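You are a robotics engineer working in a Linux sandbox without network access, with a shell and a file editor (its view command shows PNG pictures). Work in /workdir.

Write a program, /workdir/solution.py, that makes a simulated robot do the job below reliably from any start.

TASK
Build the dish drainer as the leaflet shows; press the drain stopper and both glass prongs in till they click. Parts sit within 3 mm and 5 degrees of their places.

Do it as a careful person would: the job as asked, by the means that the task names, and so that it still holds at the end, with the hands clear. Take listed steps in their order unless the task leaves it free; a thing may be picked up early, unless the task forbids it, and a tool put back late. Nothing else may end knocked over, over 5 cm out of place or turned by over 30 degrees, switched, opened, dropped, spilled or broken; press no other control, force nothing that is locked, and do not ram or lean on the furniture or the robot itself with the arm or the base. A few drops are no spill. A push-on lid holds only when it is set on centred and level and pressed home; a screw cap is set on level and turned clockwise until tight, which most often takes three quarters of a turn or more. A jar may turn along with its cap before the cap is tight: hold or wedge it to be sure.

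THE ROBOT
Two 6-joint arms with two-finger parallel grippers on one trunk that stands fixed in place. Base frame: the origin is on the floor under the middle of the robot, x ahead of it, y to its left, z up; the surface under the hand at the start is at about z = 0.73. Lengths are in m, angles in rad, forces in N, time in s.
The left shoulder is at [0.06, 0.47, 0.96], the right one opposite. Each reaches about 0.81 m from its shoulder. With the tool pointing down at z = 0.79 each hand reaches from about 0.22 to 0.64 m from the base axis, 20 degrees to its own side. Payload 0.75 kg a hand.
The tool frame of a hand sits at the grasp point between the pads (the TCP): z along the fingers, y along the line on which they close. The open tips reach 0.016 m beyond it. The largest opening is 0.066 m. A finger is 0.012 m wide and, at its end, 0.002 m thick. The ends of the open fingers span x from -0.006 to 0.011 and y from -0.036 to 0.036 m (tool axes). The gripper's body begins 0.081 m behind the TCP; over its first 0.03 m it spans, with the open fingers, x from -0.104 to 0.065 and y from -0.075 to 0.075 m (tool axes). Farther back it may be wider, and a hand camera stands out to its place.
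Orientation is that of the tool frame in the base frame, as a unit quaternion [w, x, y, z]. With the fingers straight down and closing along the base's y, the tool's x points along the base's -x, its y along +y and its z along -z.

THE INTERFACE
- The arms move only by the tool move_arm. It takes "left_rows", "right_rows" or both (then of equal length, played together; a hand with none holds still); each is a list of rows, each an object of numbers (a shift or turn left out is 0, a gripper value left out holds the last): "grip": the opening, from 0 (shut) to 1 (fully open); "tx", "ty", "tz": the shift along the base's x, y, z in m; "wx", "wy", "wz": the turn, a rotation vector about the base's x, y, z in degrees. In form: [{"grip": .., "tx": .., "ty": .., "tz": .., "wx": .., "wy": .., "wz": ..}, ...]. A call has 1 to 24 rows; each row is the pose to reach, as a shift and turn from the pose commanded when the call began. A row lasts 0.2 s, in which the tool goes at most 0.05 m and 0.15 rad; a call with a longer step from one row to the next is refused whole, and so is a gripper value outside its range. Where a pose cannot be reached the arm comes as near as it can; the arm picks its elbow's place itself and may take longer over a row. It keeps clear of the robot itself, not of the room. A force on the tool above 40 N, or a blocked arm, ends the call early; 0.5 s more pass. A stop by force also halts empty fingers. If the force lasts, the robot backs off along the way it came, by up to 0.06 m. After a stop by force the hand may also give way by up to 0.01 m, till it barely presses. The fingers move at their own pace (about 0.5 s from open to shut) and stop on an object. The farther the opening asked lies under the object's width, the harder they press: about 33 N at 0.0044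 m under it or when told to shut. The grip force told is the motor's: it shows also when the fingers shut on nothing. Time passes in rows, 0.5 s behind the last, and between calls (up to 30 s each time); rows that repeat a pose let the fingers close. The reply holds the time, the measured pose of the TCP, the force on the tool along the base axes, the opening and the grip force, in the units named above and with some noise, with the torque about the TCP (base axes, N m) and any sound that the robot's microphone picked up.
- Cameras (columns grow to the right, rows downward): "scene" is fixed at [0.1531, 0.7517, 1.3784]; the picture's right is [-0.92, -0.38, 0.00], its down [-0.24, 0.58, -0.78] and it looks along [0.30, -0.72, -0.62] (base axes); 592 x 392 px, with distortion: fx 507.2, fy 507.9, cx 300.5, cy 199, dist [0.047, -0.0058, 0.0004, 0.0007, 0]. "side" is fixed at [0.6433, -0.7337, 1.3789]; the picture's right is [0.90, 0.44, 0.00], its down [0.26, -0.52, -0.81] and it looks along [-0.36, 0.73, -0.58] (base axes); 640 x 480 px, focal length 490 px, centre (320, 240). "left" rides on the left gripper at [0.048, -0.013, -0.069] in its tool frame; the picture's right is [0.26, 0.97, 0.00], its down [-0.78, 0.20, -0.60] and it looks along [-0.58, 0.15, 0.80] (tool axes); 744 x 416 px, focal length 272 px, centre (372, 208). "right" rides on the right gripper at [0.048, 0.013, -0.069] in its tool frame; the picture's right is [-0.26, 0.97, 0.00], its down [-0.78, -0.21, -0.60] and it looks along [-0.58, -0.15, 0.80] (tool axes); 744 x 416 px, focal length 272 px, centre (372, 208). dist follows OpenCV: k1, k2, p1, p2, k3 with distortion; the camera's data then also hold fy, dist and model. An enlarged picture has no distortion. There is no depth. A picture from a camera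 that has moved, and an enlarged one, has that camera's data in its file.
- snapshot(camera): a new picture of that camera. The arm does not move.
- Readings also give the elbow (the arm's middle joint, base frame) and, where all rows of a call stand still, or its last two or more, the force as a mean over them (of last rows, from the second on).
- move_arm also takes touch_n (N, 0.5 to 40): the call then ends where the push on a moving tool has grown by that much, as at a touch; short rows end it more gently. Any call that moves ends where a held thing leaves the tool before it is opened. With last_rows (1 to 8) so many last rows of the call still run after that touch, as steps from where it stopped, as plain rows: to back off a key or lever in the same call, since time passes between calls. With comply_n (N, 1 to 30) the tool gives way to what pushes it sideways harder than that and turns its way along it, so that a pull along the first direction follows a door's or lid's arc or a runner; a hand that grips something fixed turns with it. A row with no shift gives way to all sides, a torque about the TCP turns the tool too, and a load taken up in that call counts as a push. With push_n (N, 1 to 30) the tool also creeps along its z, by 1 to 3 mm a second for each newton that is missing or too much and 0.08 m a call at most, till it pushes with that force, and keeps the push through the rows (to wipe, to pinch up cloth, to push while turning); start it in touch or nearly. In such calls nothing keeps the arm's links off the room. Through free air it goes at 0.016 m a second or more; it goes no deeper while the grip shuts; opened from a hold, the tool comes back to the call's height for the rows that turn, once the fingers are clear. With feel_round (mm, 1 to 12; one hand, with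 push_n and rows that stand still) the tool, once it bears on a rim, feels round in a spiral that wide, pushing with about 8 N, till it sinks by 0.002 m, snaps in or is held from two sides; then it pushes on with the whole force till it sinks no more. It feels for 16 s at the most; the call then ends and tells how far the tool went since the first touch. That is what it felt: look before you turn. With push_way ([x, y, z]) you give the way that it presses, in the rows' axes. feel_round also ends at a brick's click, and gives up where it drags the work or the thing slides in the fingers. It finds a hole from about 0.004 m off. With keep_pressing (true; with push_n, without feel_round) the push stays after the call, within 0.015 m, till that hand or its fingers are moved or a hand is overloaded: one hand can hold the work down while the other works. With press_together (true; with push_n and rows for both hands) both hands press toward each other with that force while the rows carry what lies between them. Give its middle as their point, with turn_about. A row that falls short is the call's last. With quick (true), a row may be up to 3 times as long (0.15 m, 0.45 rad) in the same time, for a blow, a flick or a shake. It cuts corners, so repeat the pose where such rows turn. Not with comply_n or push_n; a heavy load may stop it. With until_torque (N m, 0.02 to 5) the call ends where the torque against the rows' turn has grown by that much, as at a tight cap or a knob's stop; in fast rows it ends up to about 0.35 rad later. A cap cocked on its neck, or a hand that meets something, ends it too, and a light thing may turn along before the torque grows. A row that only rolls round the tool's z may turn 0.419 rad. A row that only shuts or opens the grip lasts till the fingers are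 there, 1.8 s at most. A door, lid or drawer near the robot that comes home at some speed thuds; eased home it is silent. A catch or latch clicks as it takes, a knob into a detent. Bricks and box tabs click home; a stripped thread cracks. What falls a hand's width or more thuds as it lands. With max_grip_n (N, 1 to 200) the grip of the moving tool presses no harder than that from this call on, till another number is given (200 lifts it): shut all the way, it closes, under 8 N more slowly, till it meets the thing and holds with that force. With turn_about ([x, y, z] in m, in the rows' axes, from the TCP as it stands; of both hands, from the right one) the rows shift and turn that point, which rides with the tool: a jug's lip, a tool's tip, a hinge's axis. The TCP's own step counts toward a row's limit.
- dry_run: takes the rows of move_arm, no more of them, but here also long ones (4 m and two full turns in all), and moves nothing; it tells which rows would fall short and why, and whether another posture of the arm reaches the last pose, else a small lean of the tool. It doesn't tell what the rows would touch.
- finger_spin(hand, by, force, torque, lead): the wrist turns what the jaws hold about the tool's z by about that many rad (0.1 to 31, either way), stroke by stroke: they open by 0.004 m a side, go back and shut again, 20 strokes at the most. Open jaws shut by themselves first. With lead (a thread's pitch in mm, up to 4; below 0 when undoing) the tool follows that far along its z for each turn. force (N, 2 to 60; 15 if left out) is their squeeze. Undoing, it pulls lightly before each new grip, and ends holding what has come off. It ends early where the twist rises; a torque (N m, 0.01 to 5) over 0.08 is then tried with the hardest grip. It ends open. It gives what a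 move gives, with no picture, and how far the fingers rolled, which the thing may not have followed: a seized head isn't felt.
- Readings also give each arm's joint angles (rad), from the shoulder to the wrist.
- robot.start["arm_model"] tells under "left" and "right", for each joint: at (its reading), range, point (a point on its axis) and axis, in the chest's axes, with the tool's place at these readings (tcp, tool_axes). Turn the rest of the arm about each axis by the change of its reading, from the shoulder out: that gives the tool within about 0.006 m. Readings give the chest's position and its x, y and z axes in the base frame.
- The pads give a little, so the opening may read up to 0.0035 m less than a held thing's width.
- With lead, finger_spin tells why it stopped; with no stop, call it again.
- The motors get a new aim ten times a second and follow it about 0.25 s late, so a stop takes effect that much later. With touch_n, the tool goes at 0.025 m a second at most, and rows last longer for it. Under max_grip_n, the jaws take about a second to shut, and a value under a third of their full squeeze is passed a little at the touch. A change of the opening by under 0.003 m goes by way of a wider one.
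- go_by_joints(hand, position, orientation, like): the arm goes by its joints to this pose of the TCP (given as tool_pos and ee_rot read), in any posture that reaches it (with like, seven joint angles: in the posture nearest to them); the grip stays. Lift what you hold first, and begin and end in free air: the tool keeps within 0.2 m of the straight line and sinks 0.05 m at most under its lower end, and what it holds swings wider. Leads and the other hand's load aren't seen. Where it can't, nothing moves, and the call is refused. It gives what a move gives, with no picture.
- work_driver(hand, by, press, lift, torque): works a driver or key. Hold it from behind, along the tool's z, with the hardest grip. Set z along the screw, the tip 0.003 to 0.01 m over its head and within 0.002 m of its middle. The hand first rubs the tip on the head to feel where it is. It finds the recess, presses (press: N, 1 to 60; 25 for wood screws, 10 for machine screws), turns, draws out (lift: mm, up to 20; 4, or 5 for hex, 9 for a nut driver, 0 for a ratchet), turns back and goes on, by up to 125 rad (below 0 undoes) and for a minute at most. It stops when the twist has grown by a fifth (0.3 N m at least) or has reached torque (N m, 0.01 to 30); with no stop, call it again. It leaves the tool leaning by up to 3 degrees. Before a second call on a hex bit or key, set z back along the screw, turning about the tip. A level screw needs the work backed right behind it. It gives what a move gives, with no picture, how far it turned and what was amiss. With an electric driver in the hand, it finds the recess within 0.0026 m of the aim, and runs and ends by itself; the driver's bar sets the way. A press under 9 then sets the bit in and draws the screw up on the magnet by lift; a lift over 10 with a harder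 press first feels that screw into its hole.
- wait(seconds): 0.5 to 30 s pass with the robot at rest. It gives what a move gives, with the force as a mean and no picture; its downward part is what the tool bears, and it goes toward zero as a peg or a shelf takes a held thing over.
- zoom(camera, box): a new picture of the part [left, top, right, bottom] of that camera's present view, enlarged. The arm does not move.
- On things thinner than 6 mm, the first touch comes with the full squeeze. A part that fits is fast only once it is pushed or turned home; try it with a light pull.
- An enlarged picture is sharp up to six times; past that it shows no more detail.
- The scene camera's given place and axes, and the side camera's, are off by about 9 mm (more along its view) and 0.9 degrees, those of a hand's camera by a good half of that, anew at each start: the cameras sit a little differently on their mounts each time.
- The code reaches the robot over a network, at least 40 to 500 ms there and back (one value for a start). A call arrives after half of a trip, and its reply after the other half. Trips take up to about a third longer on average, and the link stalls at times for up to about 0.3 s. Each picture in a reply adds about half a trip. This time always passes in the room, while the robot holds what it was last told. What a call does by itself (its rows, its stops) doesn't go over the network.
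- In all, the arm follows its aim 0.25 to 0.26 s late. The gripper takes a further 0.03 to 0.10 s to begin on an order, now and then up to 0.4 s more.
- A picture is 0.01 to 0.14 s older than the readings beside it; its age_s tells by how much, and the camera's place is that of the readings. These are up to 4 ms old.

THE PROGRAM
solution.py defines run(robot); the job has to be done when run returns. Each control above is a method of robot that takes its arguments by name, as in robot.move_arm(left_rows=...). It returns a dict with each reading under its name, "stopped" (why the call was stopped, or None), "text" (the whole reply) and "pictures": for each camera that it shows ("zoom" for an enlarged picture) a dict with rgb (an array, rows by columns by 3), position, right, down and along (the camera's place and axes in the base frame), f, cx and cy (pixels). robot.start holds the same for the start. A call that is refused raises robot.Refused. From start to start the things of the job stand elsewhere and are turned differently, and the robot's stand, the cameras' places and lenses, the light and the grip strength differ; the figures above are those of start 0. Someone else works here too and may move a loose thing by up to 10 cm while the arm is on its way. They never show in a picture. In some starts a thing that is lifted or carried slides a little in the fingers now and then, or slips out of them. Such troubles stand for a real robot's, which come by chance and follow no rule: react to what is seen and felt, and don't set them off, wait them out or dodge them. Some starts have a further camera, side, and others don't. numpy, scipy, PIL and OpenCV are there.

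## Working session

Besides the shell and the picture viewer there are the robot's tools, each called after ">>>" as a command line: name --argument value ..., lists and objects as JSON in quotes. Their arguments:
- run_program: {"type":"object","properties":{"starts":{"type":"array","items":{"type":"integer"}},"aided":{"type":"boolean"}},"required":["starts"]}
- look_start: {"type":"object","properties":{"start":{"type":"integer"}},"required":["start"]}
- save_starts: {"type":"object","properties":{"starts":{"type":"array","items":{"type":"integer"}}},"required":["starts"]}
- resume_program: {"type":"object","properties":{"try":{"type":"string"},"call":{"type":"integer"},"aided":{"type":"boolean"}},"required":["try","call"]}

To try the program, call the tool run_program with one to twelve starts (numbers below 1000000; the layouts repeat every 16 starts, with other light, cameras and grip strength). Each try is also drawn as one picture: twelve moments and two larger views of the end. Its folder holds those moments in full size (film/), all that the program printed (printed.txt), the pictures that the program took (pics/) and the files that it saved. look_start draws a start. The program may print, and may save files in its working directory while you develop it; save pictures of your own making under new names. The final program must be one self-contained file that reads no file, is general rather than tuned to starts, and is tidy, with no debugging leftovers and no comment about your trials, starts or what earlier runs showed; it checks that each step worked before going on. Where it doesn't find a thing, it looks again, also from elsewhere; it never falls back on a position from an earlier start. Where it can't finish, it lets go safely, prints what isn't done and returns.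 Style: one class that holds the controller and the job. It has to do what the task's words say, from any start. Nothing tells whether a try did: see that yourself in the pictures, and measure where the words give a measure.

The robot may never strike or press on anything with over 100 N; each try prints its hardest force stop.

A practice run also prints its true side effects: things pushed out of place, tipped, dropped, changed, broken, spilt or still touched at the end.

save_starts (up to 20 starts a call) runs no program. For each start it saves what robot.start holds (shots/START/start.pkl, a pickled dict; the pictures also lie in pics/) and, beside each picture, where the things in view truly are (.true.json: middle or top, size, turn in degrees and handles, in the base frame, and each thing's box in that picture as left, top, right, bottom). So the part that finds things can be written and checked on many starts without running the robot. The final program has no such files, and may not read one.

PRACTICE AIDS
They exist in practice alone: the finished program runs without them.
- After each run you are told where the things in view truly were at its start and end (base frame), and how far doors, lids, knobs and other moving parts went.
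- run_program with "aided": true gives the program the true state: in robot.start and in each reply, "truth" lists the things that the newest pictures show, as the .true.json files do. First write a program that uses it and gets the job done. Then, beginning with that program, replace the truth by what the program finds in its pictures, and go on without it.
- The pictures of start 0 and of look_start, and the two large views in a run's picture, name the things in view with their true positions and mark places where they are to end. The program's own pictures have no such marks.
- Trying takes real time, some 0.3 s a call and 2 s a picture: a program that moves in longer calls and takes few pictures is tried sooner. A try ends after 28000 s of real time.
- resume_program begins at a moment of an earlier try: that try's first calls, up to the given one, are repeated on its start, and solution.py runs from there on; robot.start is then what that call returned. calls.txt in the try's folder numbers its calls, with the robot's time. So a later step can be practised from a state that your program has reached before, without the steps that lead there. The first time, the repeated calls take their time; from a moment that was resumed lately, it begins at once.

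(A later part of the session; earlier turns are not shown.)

View /workdir/tmp/a.png

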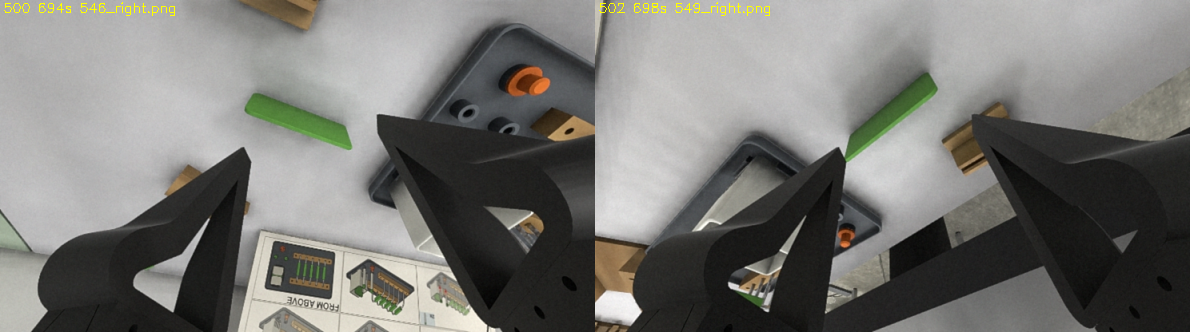

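```bash
cd /workdir && ls && wc -l src/*.py && cat mk.sh && grep -n "def " src/c_est.py
```

```text
dev
mk.sh
mont.py
pics
runs
shots
solution.py
src
start0
tmp
   447 src/a_geo.py
   187 src/b_vis.py
   450 src/c_est.py
   254 src/d_move.py
   252 src/e_plan.py
   537 src/f_job.py
  2127 total
#!/bin/sh
# mk.sh [final]
cd /workdir
python3 - "$1" <<'PY'
import glob,sys
parts=[open(f).read().strip('\n') for f in sorted(glob.glob('src/*.py'))]
out=parts[0]
for p in parts[1:]: out+=('\n\n' if p.startswith(' ') else '\n\n\n')+p
out+='\n'
if sys.argv[1]!='final': out+=open('dev/wrap.py').read()
open('solution.py','w').write(out); compile(out,'solution.py','exec')
PY
20:    def __init__(self, robot):
47:    def new_slot(self, sd):
54:    def loosen(self, slot, sd, keep=1.0, about=None):
62:    def new_arm(self, name, side):
68:    def new_thing(self, kind, home=None):
77:    def other(self, arm):
80:    def free_arms(self):
83:    def is_held(self, thing):
86:    def take_readings(self, reply):
98:    def tool_chain(self, arm, q):
109:    def link(self, T, G, slot):
114:    def chain(self, body, view=None):
124:    def pose(self, body, view=None):
127:    def put(self, thing, parent, rel, sd):
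132:    def hand_over(self, thing, parent, sd):
142:    def slide_sd(self, T, shift, turn):
147:    def family(self, thing):
150:    def root(self, thing):
153:    def located(self):
159:    def new_view(self, arm, picture, blur=1.0):
170:    def snapshot(self, arm, blur=1.0):
173:    def close_up(self, arm, points):
186:    def scene(self, view):
195:    def fit(self, view, thing):
235:    def best_guess(self, J, S, offsets, merit, width):
247:    def fit_all(self, views, things):
256:    def calibrate(self, view):
266:    def covered(self, view, things, margin):
275:    def layers_of(self, view):
280:    def layers_at(self, views, height):
288:    def open_cells(self, near):
295:    def candidates(self, thing, views, near, on=None):
326:    def trial(self, thing, views, parent, rel, sd, score=0.0):
335:    def standing_trials(self, thing, views, near):
344:    def askew_trials(self, part, views, near):
349:    def clues(self, view, paint):
358:    def climb(self, poses, score):
374:    def fallen_trials(self, part, views, near):
386:        def score(poses):
399:    def seated_trials(self, part, views, near):
408:    def find(self, thing, views, near=None):
427:    def note_surroundings(self):
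433:    def clearest(self, views, thing):
448:    def box(self, thing):
```

```bash
cd /workdir && cat dev/ed.py && sed -n '/def trial/,$p' src/c_est.py
```

```text
import glob
def sub(old, new, count=1):
    hits=[f for f in glob.glob('/workdir/src/*.py')+['/workdir/dev/wrap.py'] if old in open(f).read()]
    assert len(hits)==1, (hits, old[:60])
    s=open(hits[0]).read(); assert count==0 or s.count(old)==count, (s.count(old), old[:60])
    open(hits[0],'w').write(s.replace(old,new))
def method(name, new):
    "replace a method (or function) of the solution"
    import re
    for f in glob.glob('/workdir/src/*.py'):
        s=open(f).read()
        mm=re.search(r'^( *)def %s\(.*?(?=^\1(?:def |# -----)|^\S|\Z)'%name, s, re.S|re.M) if ('    def %s('%name) in s else re.search(r'^()def %s\(.*?\n(?=\S|\Z)'%name, s, re.S|re.M)
        if mm:
            tail='' if not new.strip() else '\n\n' if mm.group(1) else '\n\n\n'
            open(f,'w').write(s[:mm.start()]+new.strip('\n')+tail+s[mm.end():]); return
    raise KeyError(name)
    def trial(self, thing, views, parent, rel, sd, score=0.0):
        """How well a guess at a thing's place suits the views, and what the filter would know with it."""
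        before = self.x.copy(), self.P.copy()
        self.put(thing, parent, rel, sd)
        support = self.fit_all(self.clearest(views, thing), self.family(thing))
        outcome = Record(support=support, merit=support + score, parent=parent, rel=rel, x=self.x, P=self.P)
        thing.parent, (self.x, self.P) = None, before
        return outcome

    def standing_trials(self, thing, views, near):
        guesses = self.candidates(thing, views, near)
        if thing is self.base:
            guesses = [(score, rel @ flat(yaw=turn)) for score, rel in guesses for turn in (0, np.pi)]
        # Until the base is found, the arms' errors leave the guesses much in doubt.
        shift = 5 * MM if self.base.parent else 0.015
        sd = self.slide_sd(np.eye(4), shift, min(shift / thing.mesh.half.max(), 8 * DEG))
        return [self.trial(thing, views, self.table, rel, sd, score) for score, rel in guesses]

    def askew_trials(self, part, views, near):
        """Trials of a part that has landed more or less upright on the base."""
        return [self.trial(part, views, self.table, rel, [6 * MM, 6 * MM, 4 * MM] + [6 * DEG] * 3, score)
                for score, rel in self.candidates(part, views, near, on=self.base)]

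    def clues(self, view, paint):
        """A view's edge layers and the layer of a paint, saying nothing where known things of that paint are."""
        layers = self.layers_of(view)
        clues = np.dstack([edge_layers(view), cv2.dilate(layers[..., LAYERS.index([paint])], np.ones((3, 3)))])
        blind = self.covered(view, [t for t in self.located() if paint in t.mesh.paint], 2) | (layers[..., -1] == 0)
        blind[[0, -1]] = blind[:, [0, -1]] = True
        clues[blind] = [0] * 8 + [0.3]
        return clues

    def climb(self, poses, score):
        """Improves the best of many poses by random steps; returns a few unlike ones with their scores."""
        poses = poses[np.argsort(-score(poses))]
        for count in np.geomspace(60, 6, 24).astype(int):
            shape = (count, 24, 6)
            steps = self.random.standard_t(2, shape) * (self.random.random(shape) < 0.35) * np.sqrt(count / 60)
            steps[:, 0] = 0
            brood = np.array([[T @ frame(step[:3] * 4 * MM, rot(step[3:] * 14 * DEG)) for step in row]
                              for T, row in zip(poses, steps)])
            scores = score(brood.reshape(-1, 4, 4)).reshape(count, -1)
            poses, scores = brood[np.arange(count), scores.argmax(1)], scores.max(1)
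            alike = cdist(*[(poses[:, :3, 2:] * [0.04, 1]).reshape(count, -1)] * 2) < 0.012
            order = np.argsort((alike & (scores > scores[:, None])).sum(1) * 3 / count - scores)
            poses, scores = poses[order], scores[order]
        return poses, scores

    def fallen_trials(self, part, views, near):
        """Trials of a part that may lie any way up, beginning with random poses on spots of its colour."""
        self.fit_all(views, self.located())
        paint = TELLTALE[part.kind]
        outline = outline_of(part.mesh, paint)
        sights = [(view, self.clues(view, paint), inverse(self.pose(view.camera, view))) for view in views]
        cells = GRID[self.open_cells(near)]
        spots = np.vstack([np.c_[cells, np.full(len(cells), TABLE + z)] for z in np.arange(0.003, 0.15, 0.006)])
        colour = sum(clues[(*pixel_of(view, carry(W, spots)), 8)] - 0.3 for view, clues, W in sights)
        if colour.max(initial=0) < 0.5:
            return []

        def score(poses):
            sunk = np.maximum(TABLE - 4 * MM - carry(poses, outline.points[::4])[..., 2].min(1), 0)
            # A rail looks the same upside down.
            inverted = (part.kind == 'rail') & (poses[:, 2, 2] < -0.1)
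            return sum(likeness(view, clues, outline, W @ poses) for view, clues, W in sights) - 30 * sunk - inverted

        spots = self.random.choice(spots[colour > 0.7 * colour.max()], 4000)
        turns = Rotation.from_quat(self.random.normal(size=(len(spots), 4))).as_matrix()
        poses, scores = self.climb(np.array([frame(*guess) for guess in zip(spots, turns)]), score)
        sd = [2 * MM] * 3 + [min(2 * MM / part.mesh.half.max(), 6 * DEG)] * 3
        return [self.trial(part, views, self.table, inverse(self.pose(self.table)) @ T @ frame(-outline.middle), sd,
                           0.5 * score / len(views)) for T, score in zip(poses, scores)]

    def seated_trials(self, part, views, near):
        """Trials of a part in its holder and in the free seats near a point."""
        seats = [part.home] if part.stocked else []
        if near is not None and self.base.parent:
            seats += [seat for seat in self.waiting()
                      if seat.kind == part.kind and norm(self.seat_pose(seat)[:2, 3] - near[:2]) < 0.05]
        return [self.trial(part, views, seat.parent, seat.rel, k * np.r_[2 * MM, MM, MM, [2 * DEG] * 3], -0.02 * k)
                for seat in seats for k in (1, 3)]

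    def find(self, thing, views, near=None):
        """Searches views for a thing, near a point or all over the table. One that was handled may have fallen over."""
        last_seen = thing.rel
        rounds = [self.seated_trials(thing, views, near)]
        if not thing.stocked:
            rounds.append(self.standing_trials(thing, views, near))
        if thing.handled and thing is not self.base:
            rounds.append((self.fallen_trials if thing.kind in TELLTALE else self.askew_trials)(thing, views, near))
        best, thing.rel = None, last_seen
        for trials in rounds:
            better = [trial for trial in trials if trial.support > (best.support + 0.04 if best else 0.45)]
            best = max(better, key=lambda trial: trial.merit, default=best)
        if best:
            thing.parent, thing.rel, self.x, self.P = best.parent, best.rel, best.x, best.P
            thing.lost_at = None
        if self.base.parent and self.first_place is None:
            self.note_surroundings()
        return bool(best)

    def note_surroundings(self):
        """Marks the space behind the base, where the leaflet leans, as one to keep out of."""
        self.first_place = frame(self.pose(self.base)[:3, 3])
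        leaflet = self.first_place @ frame((0.13, 0, 0), rot((0, 30 * DEG, 0))) @ frame((0.05, 0, 0.155))
        self.fixtures = [TABLE_BOX, TRUNK_BOX, (leaflet, np.array([0.05, 0.22, 0.155]))]

    def clearest(self, views, thing):
        """The views that show most of a thing, two of each hand at the most."""
        shown = []
        for view in views:
            M = inverse(self.pose(view.camera, view)) @ self.pose(thing, view)
            points = contour(view, thing.mesh, M, *self.scene(view))
            if points is not None:
                shown.append((len(points.uv), view))
        shown.sort(key=lambda s: -s[0])
        best = []
        for count, view in shown:
            if count > 0.4 * shown[0][0] and sum(v.arm is view.arm for v in best) < 2:
                best.append(view)
        return best

    def box(self, thing):
        return self.pose(thing) @ frame(thing.mesh.middle), thing.mesh.half
```

```bash
cd /workdir && cat src/f_job.py
```

```text
    # ------------------------------------------------------------ looking for things

    def lookouts(self, places):
        views = []
        for (x, y, heading, tilt), arm in product(places, self.free_arms()):
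            self.travel(arm, frame((x, y * arm.side, 1.07), attitude(heading * arm.side, tilt)), OPENING)
            views.append(self.snapshot(arm, blur=6))
        return views

    def look_round(self, place, distance, tilt):
        """Views of a place from three sides."""
        arms = sorted(self.free_arms(), key=lambda arm: norm(arm.shoulder - place))
        views = []
        for arm in (arms[0], arms[0], arms[-1]):
            before = [self.pose(view.arm, view) for view in views]
            if not self.watch(arm, place[None], distance, tilt, unlike=before):
                arm = arms[0]
                self.watch(arm, place[None], distance, tilt, unlike=before)
            views.append(self.snapshot(arm, blur=4))
        return views

    def learn_errors(self, views):
        """Learns the arms' errors roughly, so that their views agree: on the holders, then from each one's base."""
        kit, doubt, sightings = self.missing(), self.P.copy(), []
        for holder in [thing for thing in kit if thing.kind in STOCK]:
            self.find(holder, views)
        for arm in self.arms:
            own = [view for view in views if view.arm is arm]
            if self.find(self.base, own):
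                self.fit_all(own, [self.base])
                sightings.append((self.pose(self.base), self.chain(arm)[1]))
        for thing in kit:
            thing.parent = None
        self.P, self.first_place = self.P + 0.2 * doubt, None
        if len(sightings) == 2:
            (Ta, Ga), (Tb, Gb) = sightings
            H, split = adjoint(inverse(Ta)) @ (Gb - Ga), gap(np.eye(4), inverse(Ta) @ Tb)
            if norm(split[:3]) < 0.15 and norm(split[3:]) < 25 * DEG:
                self.x = self.x - self.P @ H.T @ np.linalg.solve(H @ self.P @ H.T, split)

    def survey(self):
        """Calibrates the hand cameras on the fingers and looks for the whole kit."""
        views = [self.new_view(arm, self.robot.start['pictures'][arm.name], blur=8) for arm in self.arms]
        for view in views:
            self.calibrate(view)
        views += self.lookouts(LOOKOUTS[0])
        self.learn_errors(views)
        views += self.lookouts(LOOKOUTS[1])
        for thing in self.missing():
            self.find(thing, views)

    def lose(self, thing):
        """Gives up a thing's place; it is searched for before anything else is done."""
        if self.is_held(thing):
            thing.parent.held = None
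        if thing.seat:
            thing.seat.part = thing.seat = None
        thing.lost_at = np.minimum(self.box(thing)[0][:3, 3], [np.inf, np.inf, TABLE + 0.05])
        self.put(thing, None, self.pose(thing), np.zeros(6))

    def search(self, thing):
        """Looks for a thing round where it was last seen, and then all over the table."""
        place, thing.lost_at = thing.lost_at, None
        if place is None or not self.find(thing, self.look_round(place, 0.33, -5), place):
            if not any(self.find(thing, self.lookouts(places)) for places in LOOKOUTS):
                raise RuntimeError('the %s is not in sight' % thing.kind)
        # Which way up a fallen part lies shows only from close by.
        if thing.handled and thing.kind in TELLTALE:
            self.lose(thing)
            self.find(thing, self.look_round(thing.lost_at, 0.16 + thing.mesh.half.max(), 0), thing.lost_at)

    def missing(self):
        return [thing for thing in self.things if not thing.parent]

    def wanted(self):
        """The things to be searched for before the job can go on."""
        missing = self.missing()
        urgent = [thing for thing in missing if thing is self.base or thing.lost_at is not None]
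        lacking = [seat.kind for seat in self.waiting()[:1] if not self.supply(seat.kind)]
        return urgent or [thing for thing in missing if any(member.kind in lacking for member in self.family(thing))]

    def confirm(self, thing, views, shift):
        """Measures a thing again, allowing for a small shift of what it stands on. Raises where it is not there."""
        root = self.root(thing)
        if self.is_held(root):
            return self.measure_held(root.parent, views)
        self.loosen(root.slot, self.slide_sd(self.pose(root), shift, min(shift / root.mesh.half.max(), 3 * DEG)))
        # What is fitted first may catch on wrong edges and mislead the rest, so a poor fit is tried in reverse.
        before, outcomes = (self.x, self.P), []
        for order in (1, -1):
            self.x, self.P = map(np.copy, before)
            outcomes.append((self.fit_all(views[::order], self.family(root)[::order]), self.x, self.P))
            if outcomes[0][0] > 0.66:
                break
        support, self.x, self.P = max(outcomes, key=lambda outcome: outcome[0])
        strayed = thing is not root and self.fit_all(views, [thing]) < 0.3 and self.fit_all(views, [root]) > 0.5
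        if strayed or support < 0.5:
            missing = thing if strayed else root
            self.lose(missing)
            raise RuntimeError('the %s is not where it was' % missing.kind)

    def loosen_in_hand(self, arm, sd):
        """Adds uncertainty to a held part's place, in mm and degrees about the pads."""
        self.loosen(arm.held.slot, sd * np.repeat([MM, DEG], 3), about=inverse(self.in_hand(arm)) @ frame(PAD))

    def measure_held(self, arm, views):
        """Measures how a part sits in the fingers, allowing for more and more of a slip."""
        for sd in ([1.5, 0.1, 1.5, 0.2, 1.5, 0.2], [4, 1, 4, 3, 8, 2], [6, 1, 6, 3, 15, 2]):
            self.loosen_in_hand(arm, sd)
            if self.fit_all(views, [arm.held]) > 0.42:
                return
        raise RuntimeError('the %s is not seen in the hand' % arm.held.kind)

    def barely_held(self, arm):
        """Whether the held part has slid down to the very tips of the fingers."""
        return box_distance(carry(self.pose(arm), [PAD])[0], self.box(arm.held)) > 4.5 * MM

    # ------------------------------------------------------------ taking

    def grasp(self, arm, thing, tool, opening, width):
        """From just short of a tool pose given in a thing's axes, goes there by sight and shuts the fingers."""
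        def short_of(distance):
            return self.pose(thing) @ tool @ frame((0, 0, -distance))

        def miss():
            return np.abs(carry(inverse(short_of(0)) @ self.pose(arm), [PAD])[0] - PAD)

        goal = short_of(0)
        try:
            self.confirm(thing, [self.snapshot(arm)], 3 * MM)
            self.line(arm, short_of(0.028), opening=opening)
            self.confirm(thing, [self.snapshot(arm)], MM)
            for distance in (0.022, 0.019, 0.017):
                self.steer(arm, short_of(distance))
                if miss()[1] < 0.2 * (opening - width):
                    break
            thing.handled = True
            self.line(arm, short_of(0.007), 0.008)
            self.steer(arm, short_of(0))
            if miss().max() > 2.5 * MM:
                self.steer(arm, short_of(0))
            if miss().max() > 5 * MM:
                raise RuntimeError('the fingers do not get to the %s' % thing.kind)
            self.relax(arm)
            self.set_grip(arm, 0)
            # A grip that reads too wide on a held part has caught a finger of the other hand.
            if not -3.8 * MM < arm.opening - width < (0.3 if self.is_held(thing) else 4) * MM or arm.opening < MM:
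                if not self.is_held(thing):
                    self.lose(thing)
                raise RuntimeError('the fingers missed the %s' % thing.kind)
        except RuntimeError:
            arm.failed.append(goal)
            self.withdraw(arm, max(opening, arm.opening))
            raise

    def withdraw(self, arm, opening):
        self.relax(arm)
        self.set_grip(arm, opening)
        self.line(arm, self.pose(arm) @ frame((0, 0, -0.05)), 0.01)

    def take(self, grip):
        """Grasps a part, which rides on that hand from then on."""
        arm, part, holds = grip.arm, grip.part, self.holds[grip.part.kind]
        self.grasp(arm, part, grip.tool, holds.opening[grip.hold], holds.width[grip.hold])
        part.home = part.home or new_seat(part.kind, self.table, inverse(self.pose(self.table)) @ self.pose(part), 0)
        # The pads centre the part and more or less square it; it keeps its place and turn along them.
        pads = holds.tools[grip.hold] @ frame(PAD)
        offset = gap(frame(PAD), inverse(self.pose(arm)) @ self.pose(part) @ grip.spin @ pads)
        self.put(part, arm, moved(frame(PAD), offset * [1, 0, 1, 0.3, 1, 0.3]) @ inverse(pads), np.zeros(6))
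        arm.held, arm.tool, self.other(arm).held = part, holds.tools[grip.hold], None
        roll, _, yaw = np.abs(offset[3:]) / DEG
        self.loosen_in_hand(arm, [1, 0.5, 1 + 0.1 * roll, 0.8 + 0.5 * roll, 1, 0.8 + 0.5 * yaw])

    def lift(self, arm):
        """Lifts the held part straight up, clear of what it stands in."""
        corners, boxes = carry(self.pose(arm.held), arm.held.mesh.corners), self.obstacles()[len(self.fixtures):]
        clear = [height for height in np.arange(0.05, 0.12, 0.01)
                 if all(box_distance(corners + [0, 0, height], box).min() > 8 * MM for box in boxes)]
        self.line(arm, raised(self.pose(arm), min(clear, default=0.12)), 0.007)

    def pick(self, grip, seat):
        self.approach(grip.arm, self.pose(grip.part) @ grip.tool)
        self.take(grip)
        grip.part.tries = 0
        if not self.engaged(grip.part, seat):
            self.lift(grip.arm)

    def change_hands(self, grip, meeting):
        """Passes a part to the grip's hand, in mid-air at the pose meeting."""
        taker, giver = grip.arm, self.other(grip.arm)
        moves = [(giver, meeting @ inverse(self.in_hand(giver)), None),
                 (taker, meeting @ grip.tool @ STANDOFF, OPENING)]
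        for arm, goal, opening in moves[::-1]:
            self.travel(arm, frame((0, 0.08 * arm.side, 0)) @ goal, opening)
        for arm, goal, _ in moves:
            self.line(arm, goal)
        self.measure_held(giver, [self.snapshot(giver)])
        opening = self.present_hold(giver).opening[0]
        self.take(grip)
        self.withdraw(giver, opening)
        for arm in (giver, taker):
            self.line(arm, frame((0, 0.08 * arm.side, 0)) @ self.pose(arm))

    def slide_base(self, slide):
        """Pinches the base's rim and draws the base over the table."""
        arm = slide.arm
        if self.other(arm).held:
            self.park(self.other(arm))
        self.approach(arm, *(frame(stop) @ self.pose(self.base) @ slide.tool for stop in [(0, 0, 0), *slide.stops]))
        self.grasp(arm, self.base, slide.tool, self.RIM_OPENING, 3 * MM)
        start = self.pose(arm)
        with suppress(RuntimeError):
            for stop in slide.stops:
                self.line(arm, frame(stop) @ start, 0.008, push=0)
        self.base.rel = frame((self.pose(arm) - start)[:3, 3] * [1, 1, 0]) @ self.base.rel
        self.withdraw(arm, self.RIM_OPENING)
        self.line(arm, self.pose(arm) @ frame((0, 0, -0.07)), opening=OPENING)
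        self.confirm(self.base, [self.snapshot(arm)], 8 * MM)

    # ------------------------------------------------------------ fitting

    def tool_over(self, plan, height):
        """The tool pose that has the held part so high over its seat."""
        return raised(self.seat_pose(plan.seat), height) @ plan.spin @ inverse(self.in_hand(plan.arm))

    def sights(self, seat, *heights):
        """The corners of a seat's part at some heights over it."""
        return np.vstack([carry(raised(self.seat_pose(seat), h), self.meshes[seat.kind].corners) for h in heights])

    def post_watcher(self, plan, unlike=()):
        feet = self.sights(plan.seat, plan.seat.depth + 4 * MM)[::2]
        way = [self.joints_to(plan.arm, self.tool_over(plan, h)) for h in (0, plan.seat.depth, plan.seat.depth + 0.06)]
        self.watch(self.other(plan.arm), feet, 0.2, 25, way, unlike)

    def inspect(self, plan, first=False):
        """Measures the held part against its seat with both cameras."""
        seat, watcher = plan.seat, self.other(plan.arm)
        points = self.sights(seat, self.offset(plan.part, seat)[1], max(seat.depth - 0.03, 0))
        points = np.vstack([points + 0.012, points - 0.012])
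        views = [self.snapshot(watcher) if first else self.close_up(watcher, points), self.snapshot(plan.arm)]
        if seat.parent is not self.table:
            self.confirm(seat.parent, views, 3 * MM if first else 0.5 * MM)
        if seat.kind == 'divider' and seat.parent is self.base and self.fit_all(views, self.fitted('cup')) < 0.4:
            self.verify(*self.fitted('cup'), views)
            raise RuntimeError('the cup has shifted')
        self.measure_held(plan.arm, views[::-1])
        if self.plan_for(plan.arm, seat).cost > self.HOPELESS:
            raise RuntimeError('the %s cannot be set down as it is held' % seat.kind)

    def lower(self, plan, height):
        """Comes down over the seat in steps that keep the joints turning one way, correcting as it goes."""
        for _ in range(5):
            aside, now = self.offset(plan.part, plan.seat)
            if now < height + 1.5 * MM and (aside < MM or now < height - 0.5 * MM):
                break
            step = np.clip(0.6 * (now - height), 3 * MM, 0.02)
            self.steer(plan.arm, self.tool_over(plan, min(max(now - step, height), now - MM)),
                       0.4 * DEG if now > plan.seat.depth + 8 * MM else DEG)

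    def sink(self, plan):
        """Pushes the part down its seat, harder where it sticks. Tells whether it got home."""
        part, seat, push = plan.part, plan.seat, 0.0
        clicks = seat.kind in ROUND and seat.parent is self.base
        most_at_mouth, most_inside = (6, 24) if clicks else (2, 12)
        seen_down = self.offset(part, seat)[1] < 1.5 * MM
        # A divider that misses its slot swings in the fingers instead of stopping the hand, so it must be seen in.
        in_doubt = seat.kind == 'divider'
        for _ in range(40):
            aside, height = self.offset(part, seat)
            if in_doubt and height < seat.depth - (7 * MM if aside < 2.5 * MM else 0.02):
                self.inspect(plan)
                if not self.entered(part, seat):
                    break
                in_doubt = False
                continue
            if aside > 4.5 * MM and self.foot_heights(part, seat).min() > seat.depth - 4 * MM:
                break
            step = 3.5 * MM if in_doubt or height > seat.depth - 3 * MM else np.clip(height / 3, 4 * MM, 0.012)
            self.steer(plan.arm, self.tool_over(plan, max(height - step, -2 * MM)), push=push)
            now = self.offset(part, seat)[1]
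            if clicks and ('click' in self.heard or 'snap' in self.heard):
                return True
            if height - now > MM:
                push /= 2
                continue
            if now < 2 * MM and (not clicks or seen_down and push >= 12):
                return True
            inside = now < seat.depth - (5 * MM if in_doubt else 2 * MM)
            push += 4 if inside else 2
            if push > (most_inside if inside else most_at_mouth):
                break
        return False

    def place(self, plan):
        """Sets the held part into its seat, watched from another side at each attempt. Tells whether it got home."""
        arm, part, seat = plan.arm, plan.part, plan.seat
        self.heard, away, posts = '', not self.engaged(part, seat), []
        if away:
            self.travel(arm, self.tool_over(plan, seat.depth + 0.03), descend=False)
        for attempt in range(4):
            self.post_watcher(plan, posts)
            posts.append(self.pose(self.other(arm)))
            self.inspect(plan, first=True)
            if away and not attempt:
                self.line(arm, self.tool_over(plan, seat.depth + 0.03))
            elif not self.entered(part, seat):
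                self.line(arm, raised(self.pose(arm), seat.depth + 0.022 - self.offset(part, seat)[1]), 0.007)
            for height in (0.014, 0.006):
                self.lower(plan, seat.depth + height)
                self.inspect(plan)
            self.lower(plan, seat.depth + 0.002)
            if self.sink(plan):
                return True
            self.relax(arm)
        self.inspect(plan)
        return False

    def lean(self, hoop):
        """How far the top of a fitted hoop is out of the upright plane of its seat."""
        return abs(carry(inverse(self.seat_pose(hoop.seat)) @ self.pose(hoop), [HOOP_TOP])[0, 0])

    def wiggle(self, arm, seat):
        """Twists a gripped hoop to and fro. The rails shift on their pegs, and their holes' walls right all hoops."""
        axis = self.seat_pose(seat)
        start = inverse(axis) @ self.pose(arm)
        start[0, 3] -= carry(start, [PAD])[0, 0]
        for angle in (-3.5, 3.5):
            self.line(arm, axis @ flat(yaw=angle * DEG) @ start, 0.005, push=0)
        self.steer(arm, axis @ flat(yaw=3 * DEG) @ start, push=0)

    def let_go(self, arm, bearer):
        opening = self.present_hold(arm).opening[0]
        self.hand_over(arm.held, bearer, [0.7 * MM] * 3 + [DEG] * 3)
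        arm.held = None
        self.withdraw(arm, opening)

    def install(self, plan):
        arm, part, seat = plan.arm, plan.part, plan.seat
        home = self.place(plan)
        if not home:
            arm.failed.append(self.tool_over(plan, 0))
        elif part.kind == 'hoop':
            self.wiggle(arm, seat)
            self.loosen(part.slot, [0, 0, 0, 0, 0, 2 * DEG])
        # A part that sticks half way is let go, as pulling it out would take other parts along.
        if home or self.entered(part, seat):
            self.let_go(arm, self.base)
            views = [self.close_up(self.other(arm), self.sights(seat, -0.02, 0.02)), self.snapshot(arm)]
            self.confirm(self.base, views, MM)
            if not self.shows(part, views):
                self.lose(part)
            elif self.sits(part, seat) and (home or part.kind not in ROUND):
                seat.fills += 1
                return self.settle(part, seat)
        else:
            self.lift(arm)
        raise RuntimeError('the %s is not home' % part.kind)

    def shows(self, part, views):
        """Measures a part on its own and tells whether it is there."""
        self.loosen(part.slot, [MM] * 3 + [DEG] * 3)
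        return self.fit_all(views, [part]) > 0.3

    def sits(self, part, seat):
        aside, height = self.offset(part, seat)
        return aside < 5 * MM and height < 3 * MM and self.foot_heights(part, seat).max() < 5 * MM

    def verify(self, part, views):
        """Makes sure that a fitted part is in its seat, from close by if the views leave doubt. Raises if not."""
        if self.shows(part, views) and self.sits(part, part.seat):
            return
        views = self.look_round(self.box(part)[0][:3, 3], 0.2, 10)
        if not self.clearest(views, part):
            raise RuntimeError('the %s is hidden from view' % part.kind)
        self.confirm(self.base, views, MM)
        if not (self.shows(part, views) and self.sits(part, part.seat)):
            self.lose(part)
            raise RuntimeError('the %s is out of its seat' % part.kind)

    def settle(self, part, seat):
        """Records that a part sits in a seat."""
        wobble = 1.5 if seat.kind in ROUND + ('divider',) else 0.2
        self.put(part, self.base, seat.rel, np.r_[[0.4 * MM] * 3, wobble * DEG, wobble * DEG, 0.5 * DEG])
        part.seat, seat.part = seat, part

    def deliver(self, arm, seat):
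        """Sets the held part into a seat, or passes it to the other hand if that comes cheaper."""
        plan, holds, taker = self.plan_for(arm, seat), self.holds[seat.kind], self.other(arm)
        costs, spins, meetings = (table[0] for table in self.pass_costs(arm, self.present_hold(arm), seat.kind))
        spins = holds.spins[spins]
        tools = spins @ holds.tools
        costs = costs + self.costs_ahead(seat)[int(taker is self.arms[1])] + self.mistrust(taker, meetings @ tools)
        plan.part.tries += 1
        if plan.part.tries > 5 or min(plan.cost, costs.min() - 5) > self.HOPELESS:
            self.put_back(arm)
        elif plan.cost > self.HOPELESS or (plan.cost > costs.min() and not self.engaged(plan.part, seat)):
            if self.engaged(plan.part, seat):
                self.lift(arm)
            k = costs.argmin()
            self.change_hands(Record(arm=taker, part=plan.part, hold=k, spin=spins[k], tool=tools[k]), meetings[k])
        elif seat is plan.part.home:
            self.put_back(arm)
        else:
            self.install(plan)

    def put_back(self, arm):
        """Sets the held part down where it came from, by sight if that can be done. One that is in a seat stays."""
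        part, home = arm.held, arm.held.home
        for seat in self.waiting():
            if seat.kind == part.kind and self.entered(part, seat):
                return self.let_go(arm, self.base)
        plan = self.plan_for(arm, home)
        try:
            self.place(plan)
        except RuntimeError:
            if not arm.held:
                raise
            with suppress(RuntimeError):
                self.line(arm, raised(self.seat_pose(home), home.depth + 3 * MM) @ plan.spin @ arm.tool, 0.007)
        if arm.held:
            self.let_go(arm, home.parent)
            self.lose(part)

    def take_out(self, hoop, kind):
        """Takes a fitted hoop back to its holder, where it stays until the parts of a kind are in."""
        self.seats.sort(key=lambda seat: seat is hoop.seat and kind != 'hoop')
        hoop.seat.part = hoop.seat = None
        self.pick(self.best_pick(hoop.home), hoop.home)
        while self.is_held(hoop):
            self.measure_held(hoop.parent, [self.snapshot(hoop.parent)])
            self.deliver(hoop.parent, hoop.home)

    # ------------------------------------------------------------ the job

    def next_seat(self, kind):
        """The seat to fill next with a part of a kind, and the cost of doing so."""
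        seats = [seat for seat in self.waiting() if seat.kind == kind]
        seats = [seat for seat in seats if self.engaged(self.supply(kind)[0], seat)] or seats
        if kind == 'hoop':
            # Hoops go in from their holder's side, so that none has to pass between two others.
            side = np.sign(self.pose(self.supply(kind)[0].home.parent)[1, 3])
            seats = [max(seats, key=lambda seat: side * self.seat_pose(seat)[1, 3])]
        costs = self.seat_costs(seats)[0]
        return seats[costs.argmin()], costs.min()

    def advance(self):
        """Takes one step toward the finished drainer from whatever state things are in."""
        if self.wanted():
            return self.search(self.wanted()[0])
        if not self.waiting():
            return self.review()
        kind = self.waiting()[0].kind
        arm = next((arm for arm in self.arms if arm.held), None)
        if arm:
            with suppress(RuntimeError):
                self.measure_held(arm, [self.snapshot(arm)])
            if arm.held.kind != kind:
                return self.put_back(arm)
        self.in_the_way = None if arm else self.hindrance(kind)
        if self.in_the_way and self.in_the_way.seat:
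            return self.take_out(self.in_the_way, kind)
        seat, cost = self.next_seat(kind)
        if arm and self.barely_held(arm) and not self.engaged(arm.held, seat):
            return self.put_back(arm)
        # A slide shakes the hoops, so the base is best brought to its last place before them.
        before_hoops = kind == 'hoop' and not (self.fitted('hoop') or arm or seat.slides)
        bearable = self.EASY if seat.slides < self.SLIDES else self.HOPELESS
        slide = (before_hoops or cost > bearable) and self.best_slide(seat)
        if slide and slide.blocked:
            self.pick(self.best_pick(seat, slide.stops[-1]), seat)
        elif slide:
            seat.slides += 1
            self.slide_base(slide)
        elif arm:
            self.deliver(arm, seat)
        else:
            self.pick(self.best_pick(seat), seat)

    def right_hoop(self, hoops):
        """Wiggles the one of some fitted hoops that is easiest to get at."""
        holds, choices = self.holds['hoop'], list(product(self.arms, hoops))
        costs = np.array([self.pick_costs(arm, hoop)[:, 0] for arm, hoop in choices]) + 1e4 * ~holds.upright[:, None]
        choice, hold, spin = np.unravel_index(costs.argmin(), costs.shape)
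        (arm, hoop), tool = choices[choice], holds.spins[spin] @ holds.tools[hold]
        opening = holds.width[hold] + 9 * MM
        self.approach(arm, self.pose(hoop) @ tool)
        self.grasp(arm, hoop, tool, opening, holds.width[hold])
        try:
            self.steer(arm, self.seat_pose(hoop.seat) @ tool, push=0)
            self.wiggle(arm, hoop.seat)
        finally:
            self.withdraw(arm, opening)

    def review(self):
        """Looks the drainer over: opens the seat of a part that is out of place, and rights hoops that lean."""
        overview = self.look_round(raised(self.pose(self.base), 0.05)[:3, 3], 0.3, 0)
        self.confirm(self.base, overview, 3 * MM)
        leaning = [hoop for hoop in self.fitted('hoop') if self.lean(hoop) > 3 * MM]
        for seat in self.seats:
            self.verify(seat.part, overview)
        self.reviews += 1
        self.finished = not leaning or self.reviews >= self.REVIEWS
        if not self.finished:
            self.right_hoop(leaning)
        elif leaning:
            print('All parts are in, but a hoop still leans.')

    def build(self):
        with suppress(RuntimeError):
            self.survey()
        progress, patience = 0, self.PATIENCE
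        while patience > 0 and not self.finished:
            try:
                self.advance()
            except RuntimeError as trouble:
                print('Setback:', trouble)
                patience -= self.BUMP * ('force' in str(trouble))
                if 'reach' in str(trouble):
                    with suppress(RuntimeError):
                        self.park(self.random.choice(self.free_arms()))
            before, progress = progress, sum(min(seat.fills, self.FILLS) for seat in self.seats)
            patience = self.PATIENCE if progress > before else patience - 1
        for arm in self.arms:
            with suppress(RuntimeError):
                if arm.held:
                    self.put_back(arm)
        for arm in self.arms:
            with suppress(RuntimeError):
                self.park(arm)
        if self.waiting():
            print('Not fitted:', ', '.join(seat.kind for seat in self.waiting()))
        elif not self.finished:
            print('All parts went in, but the finished drainer could not be checked.')


def run(robot):
    DrainerBuilder(robot).build()
```

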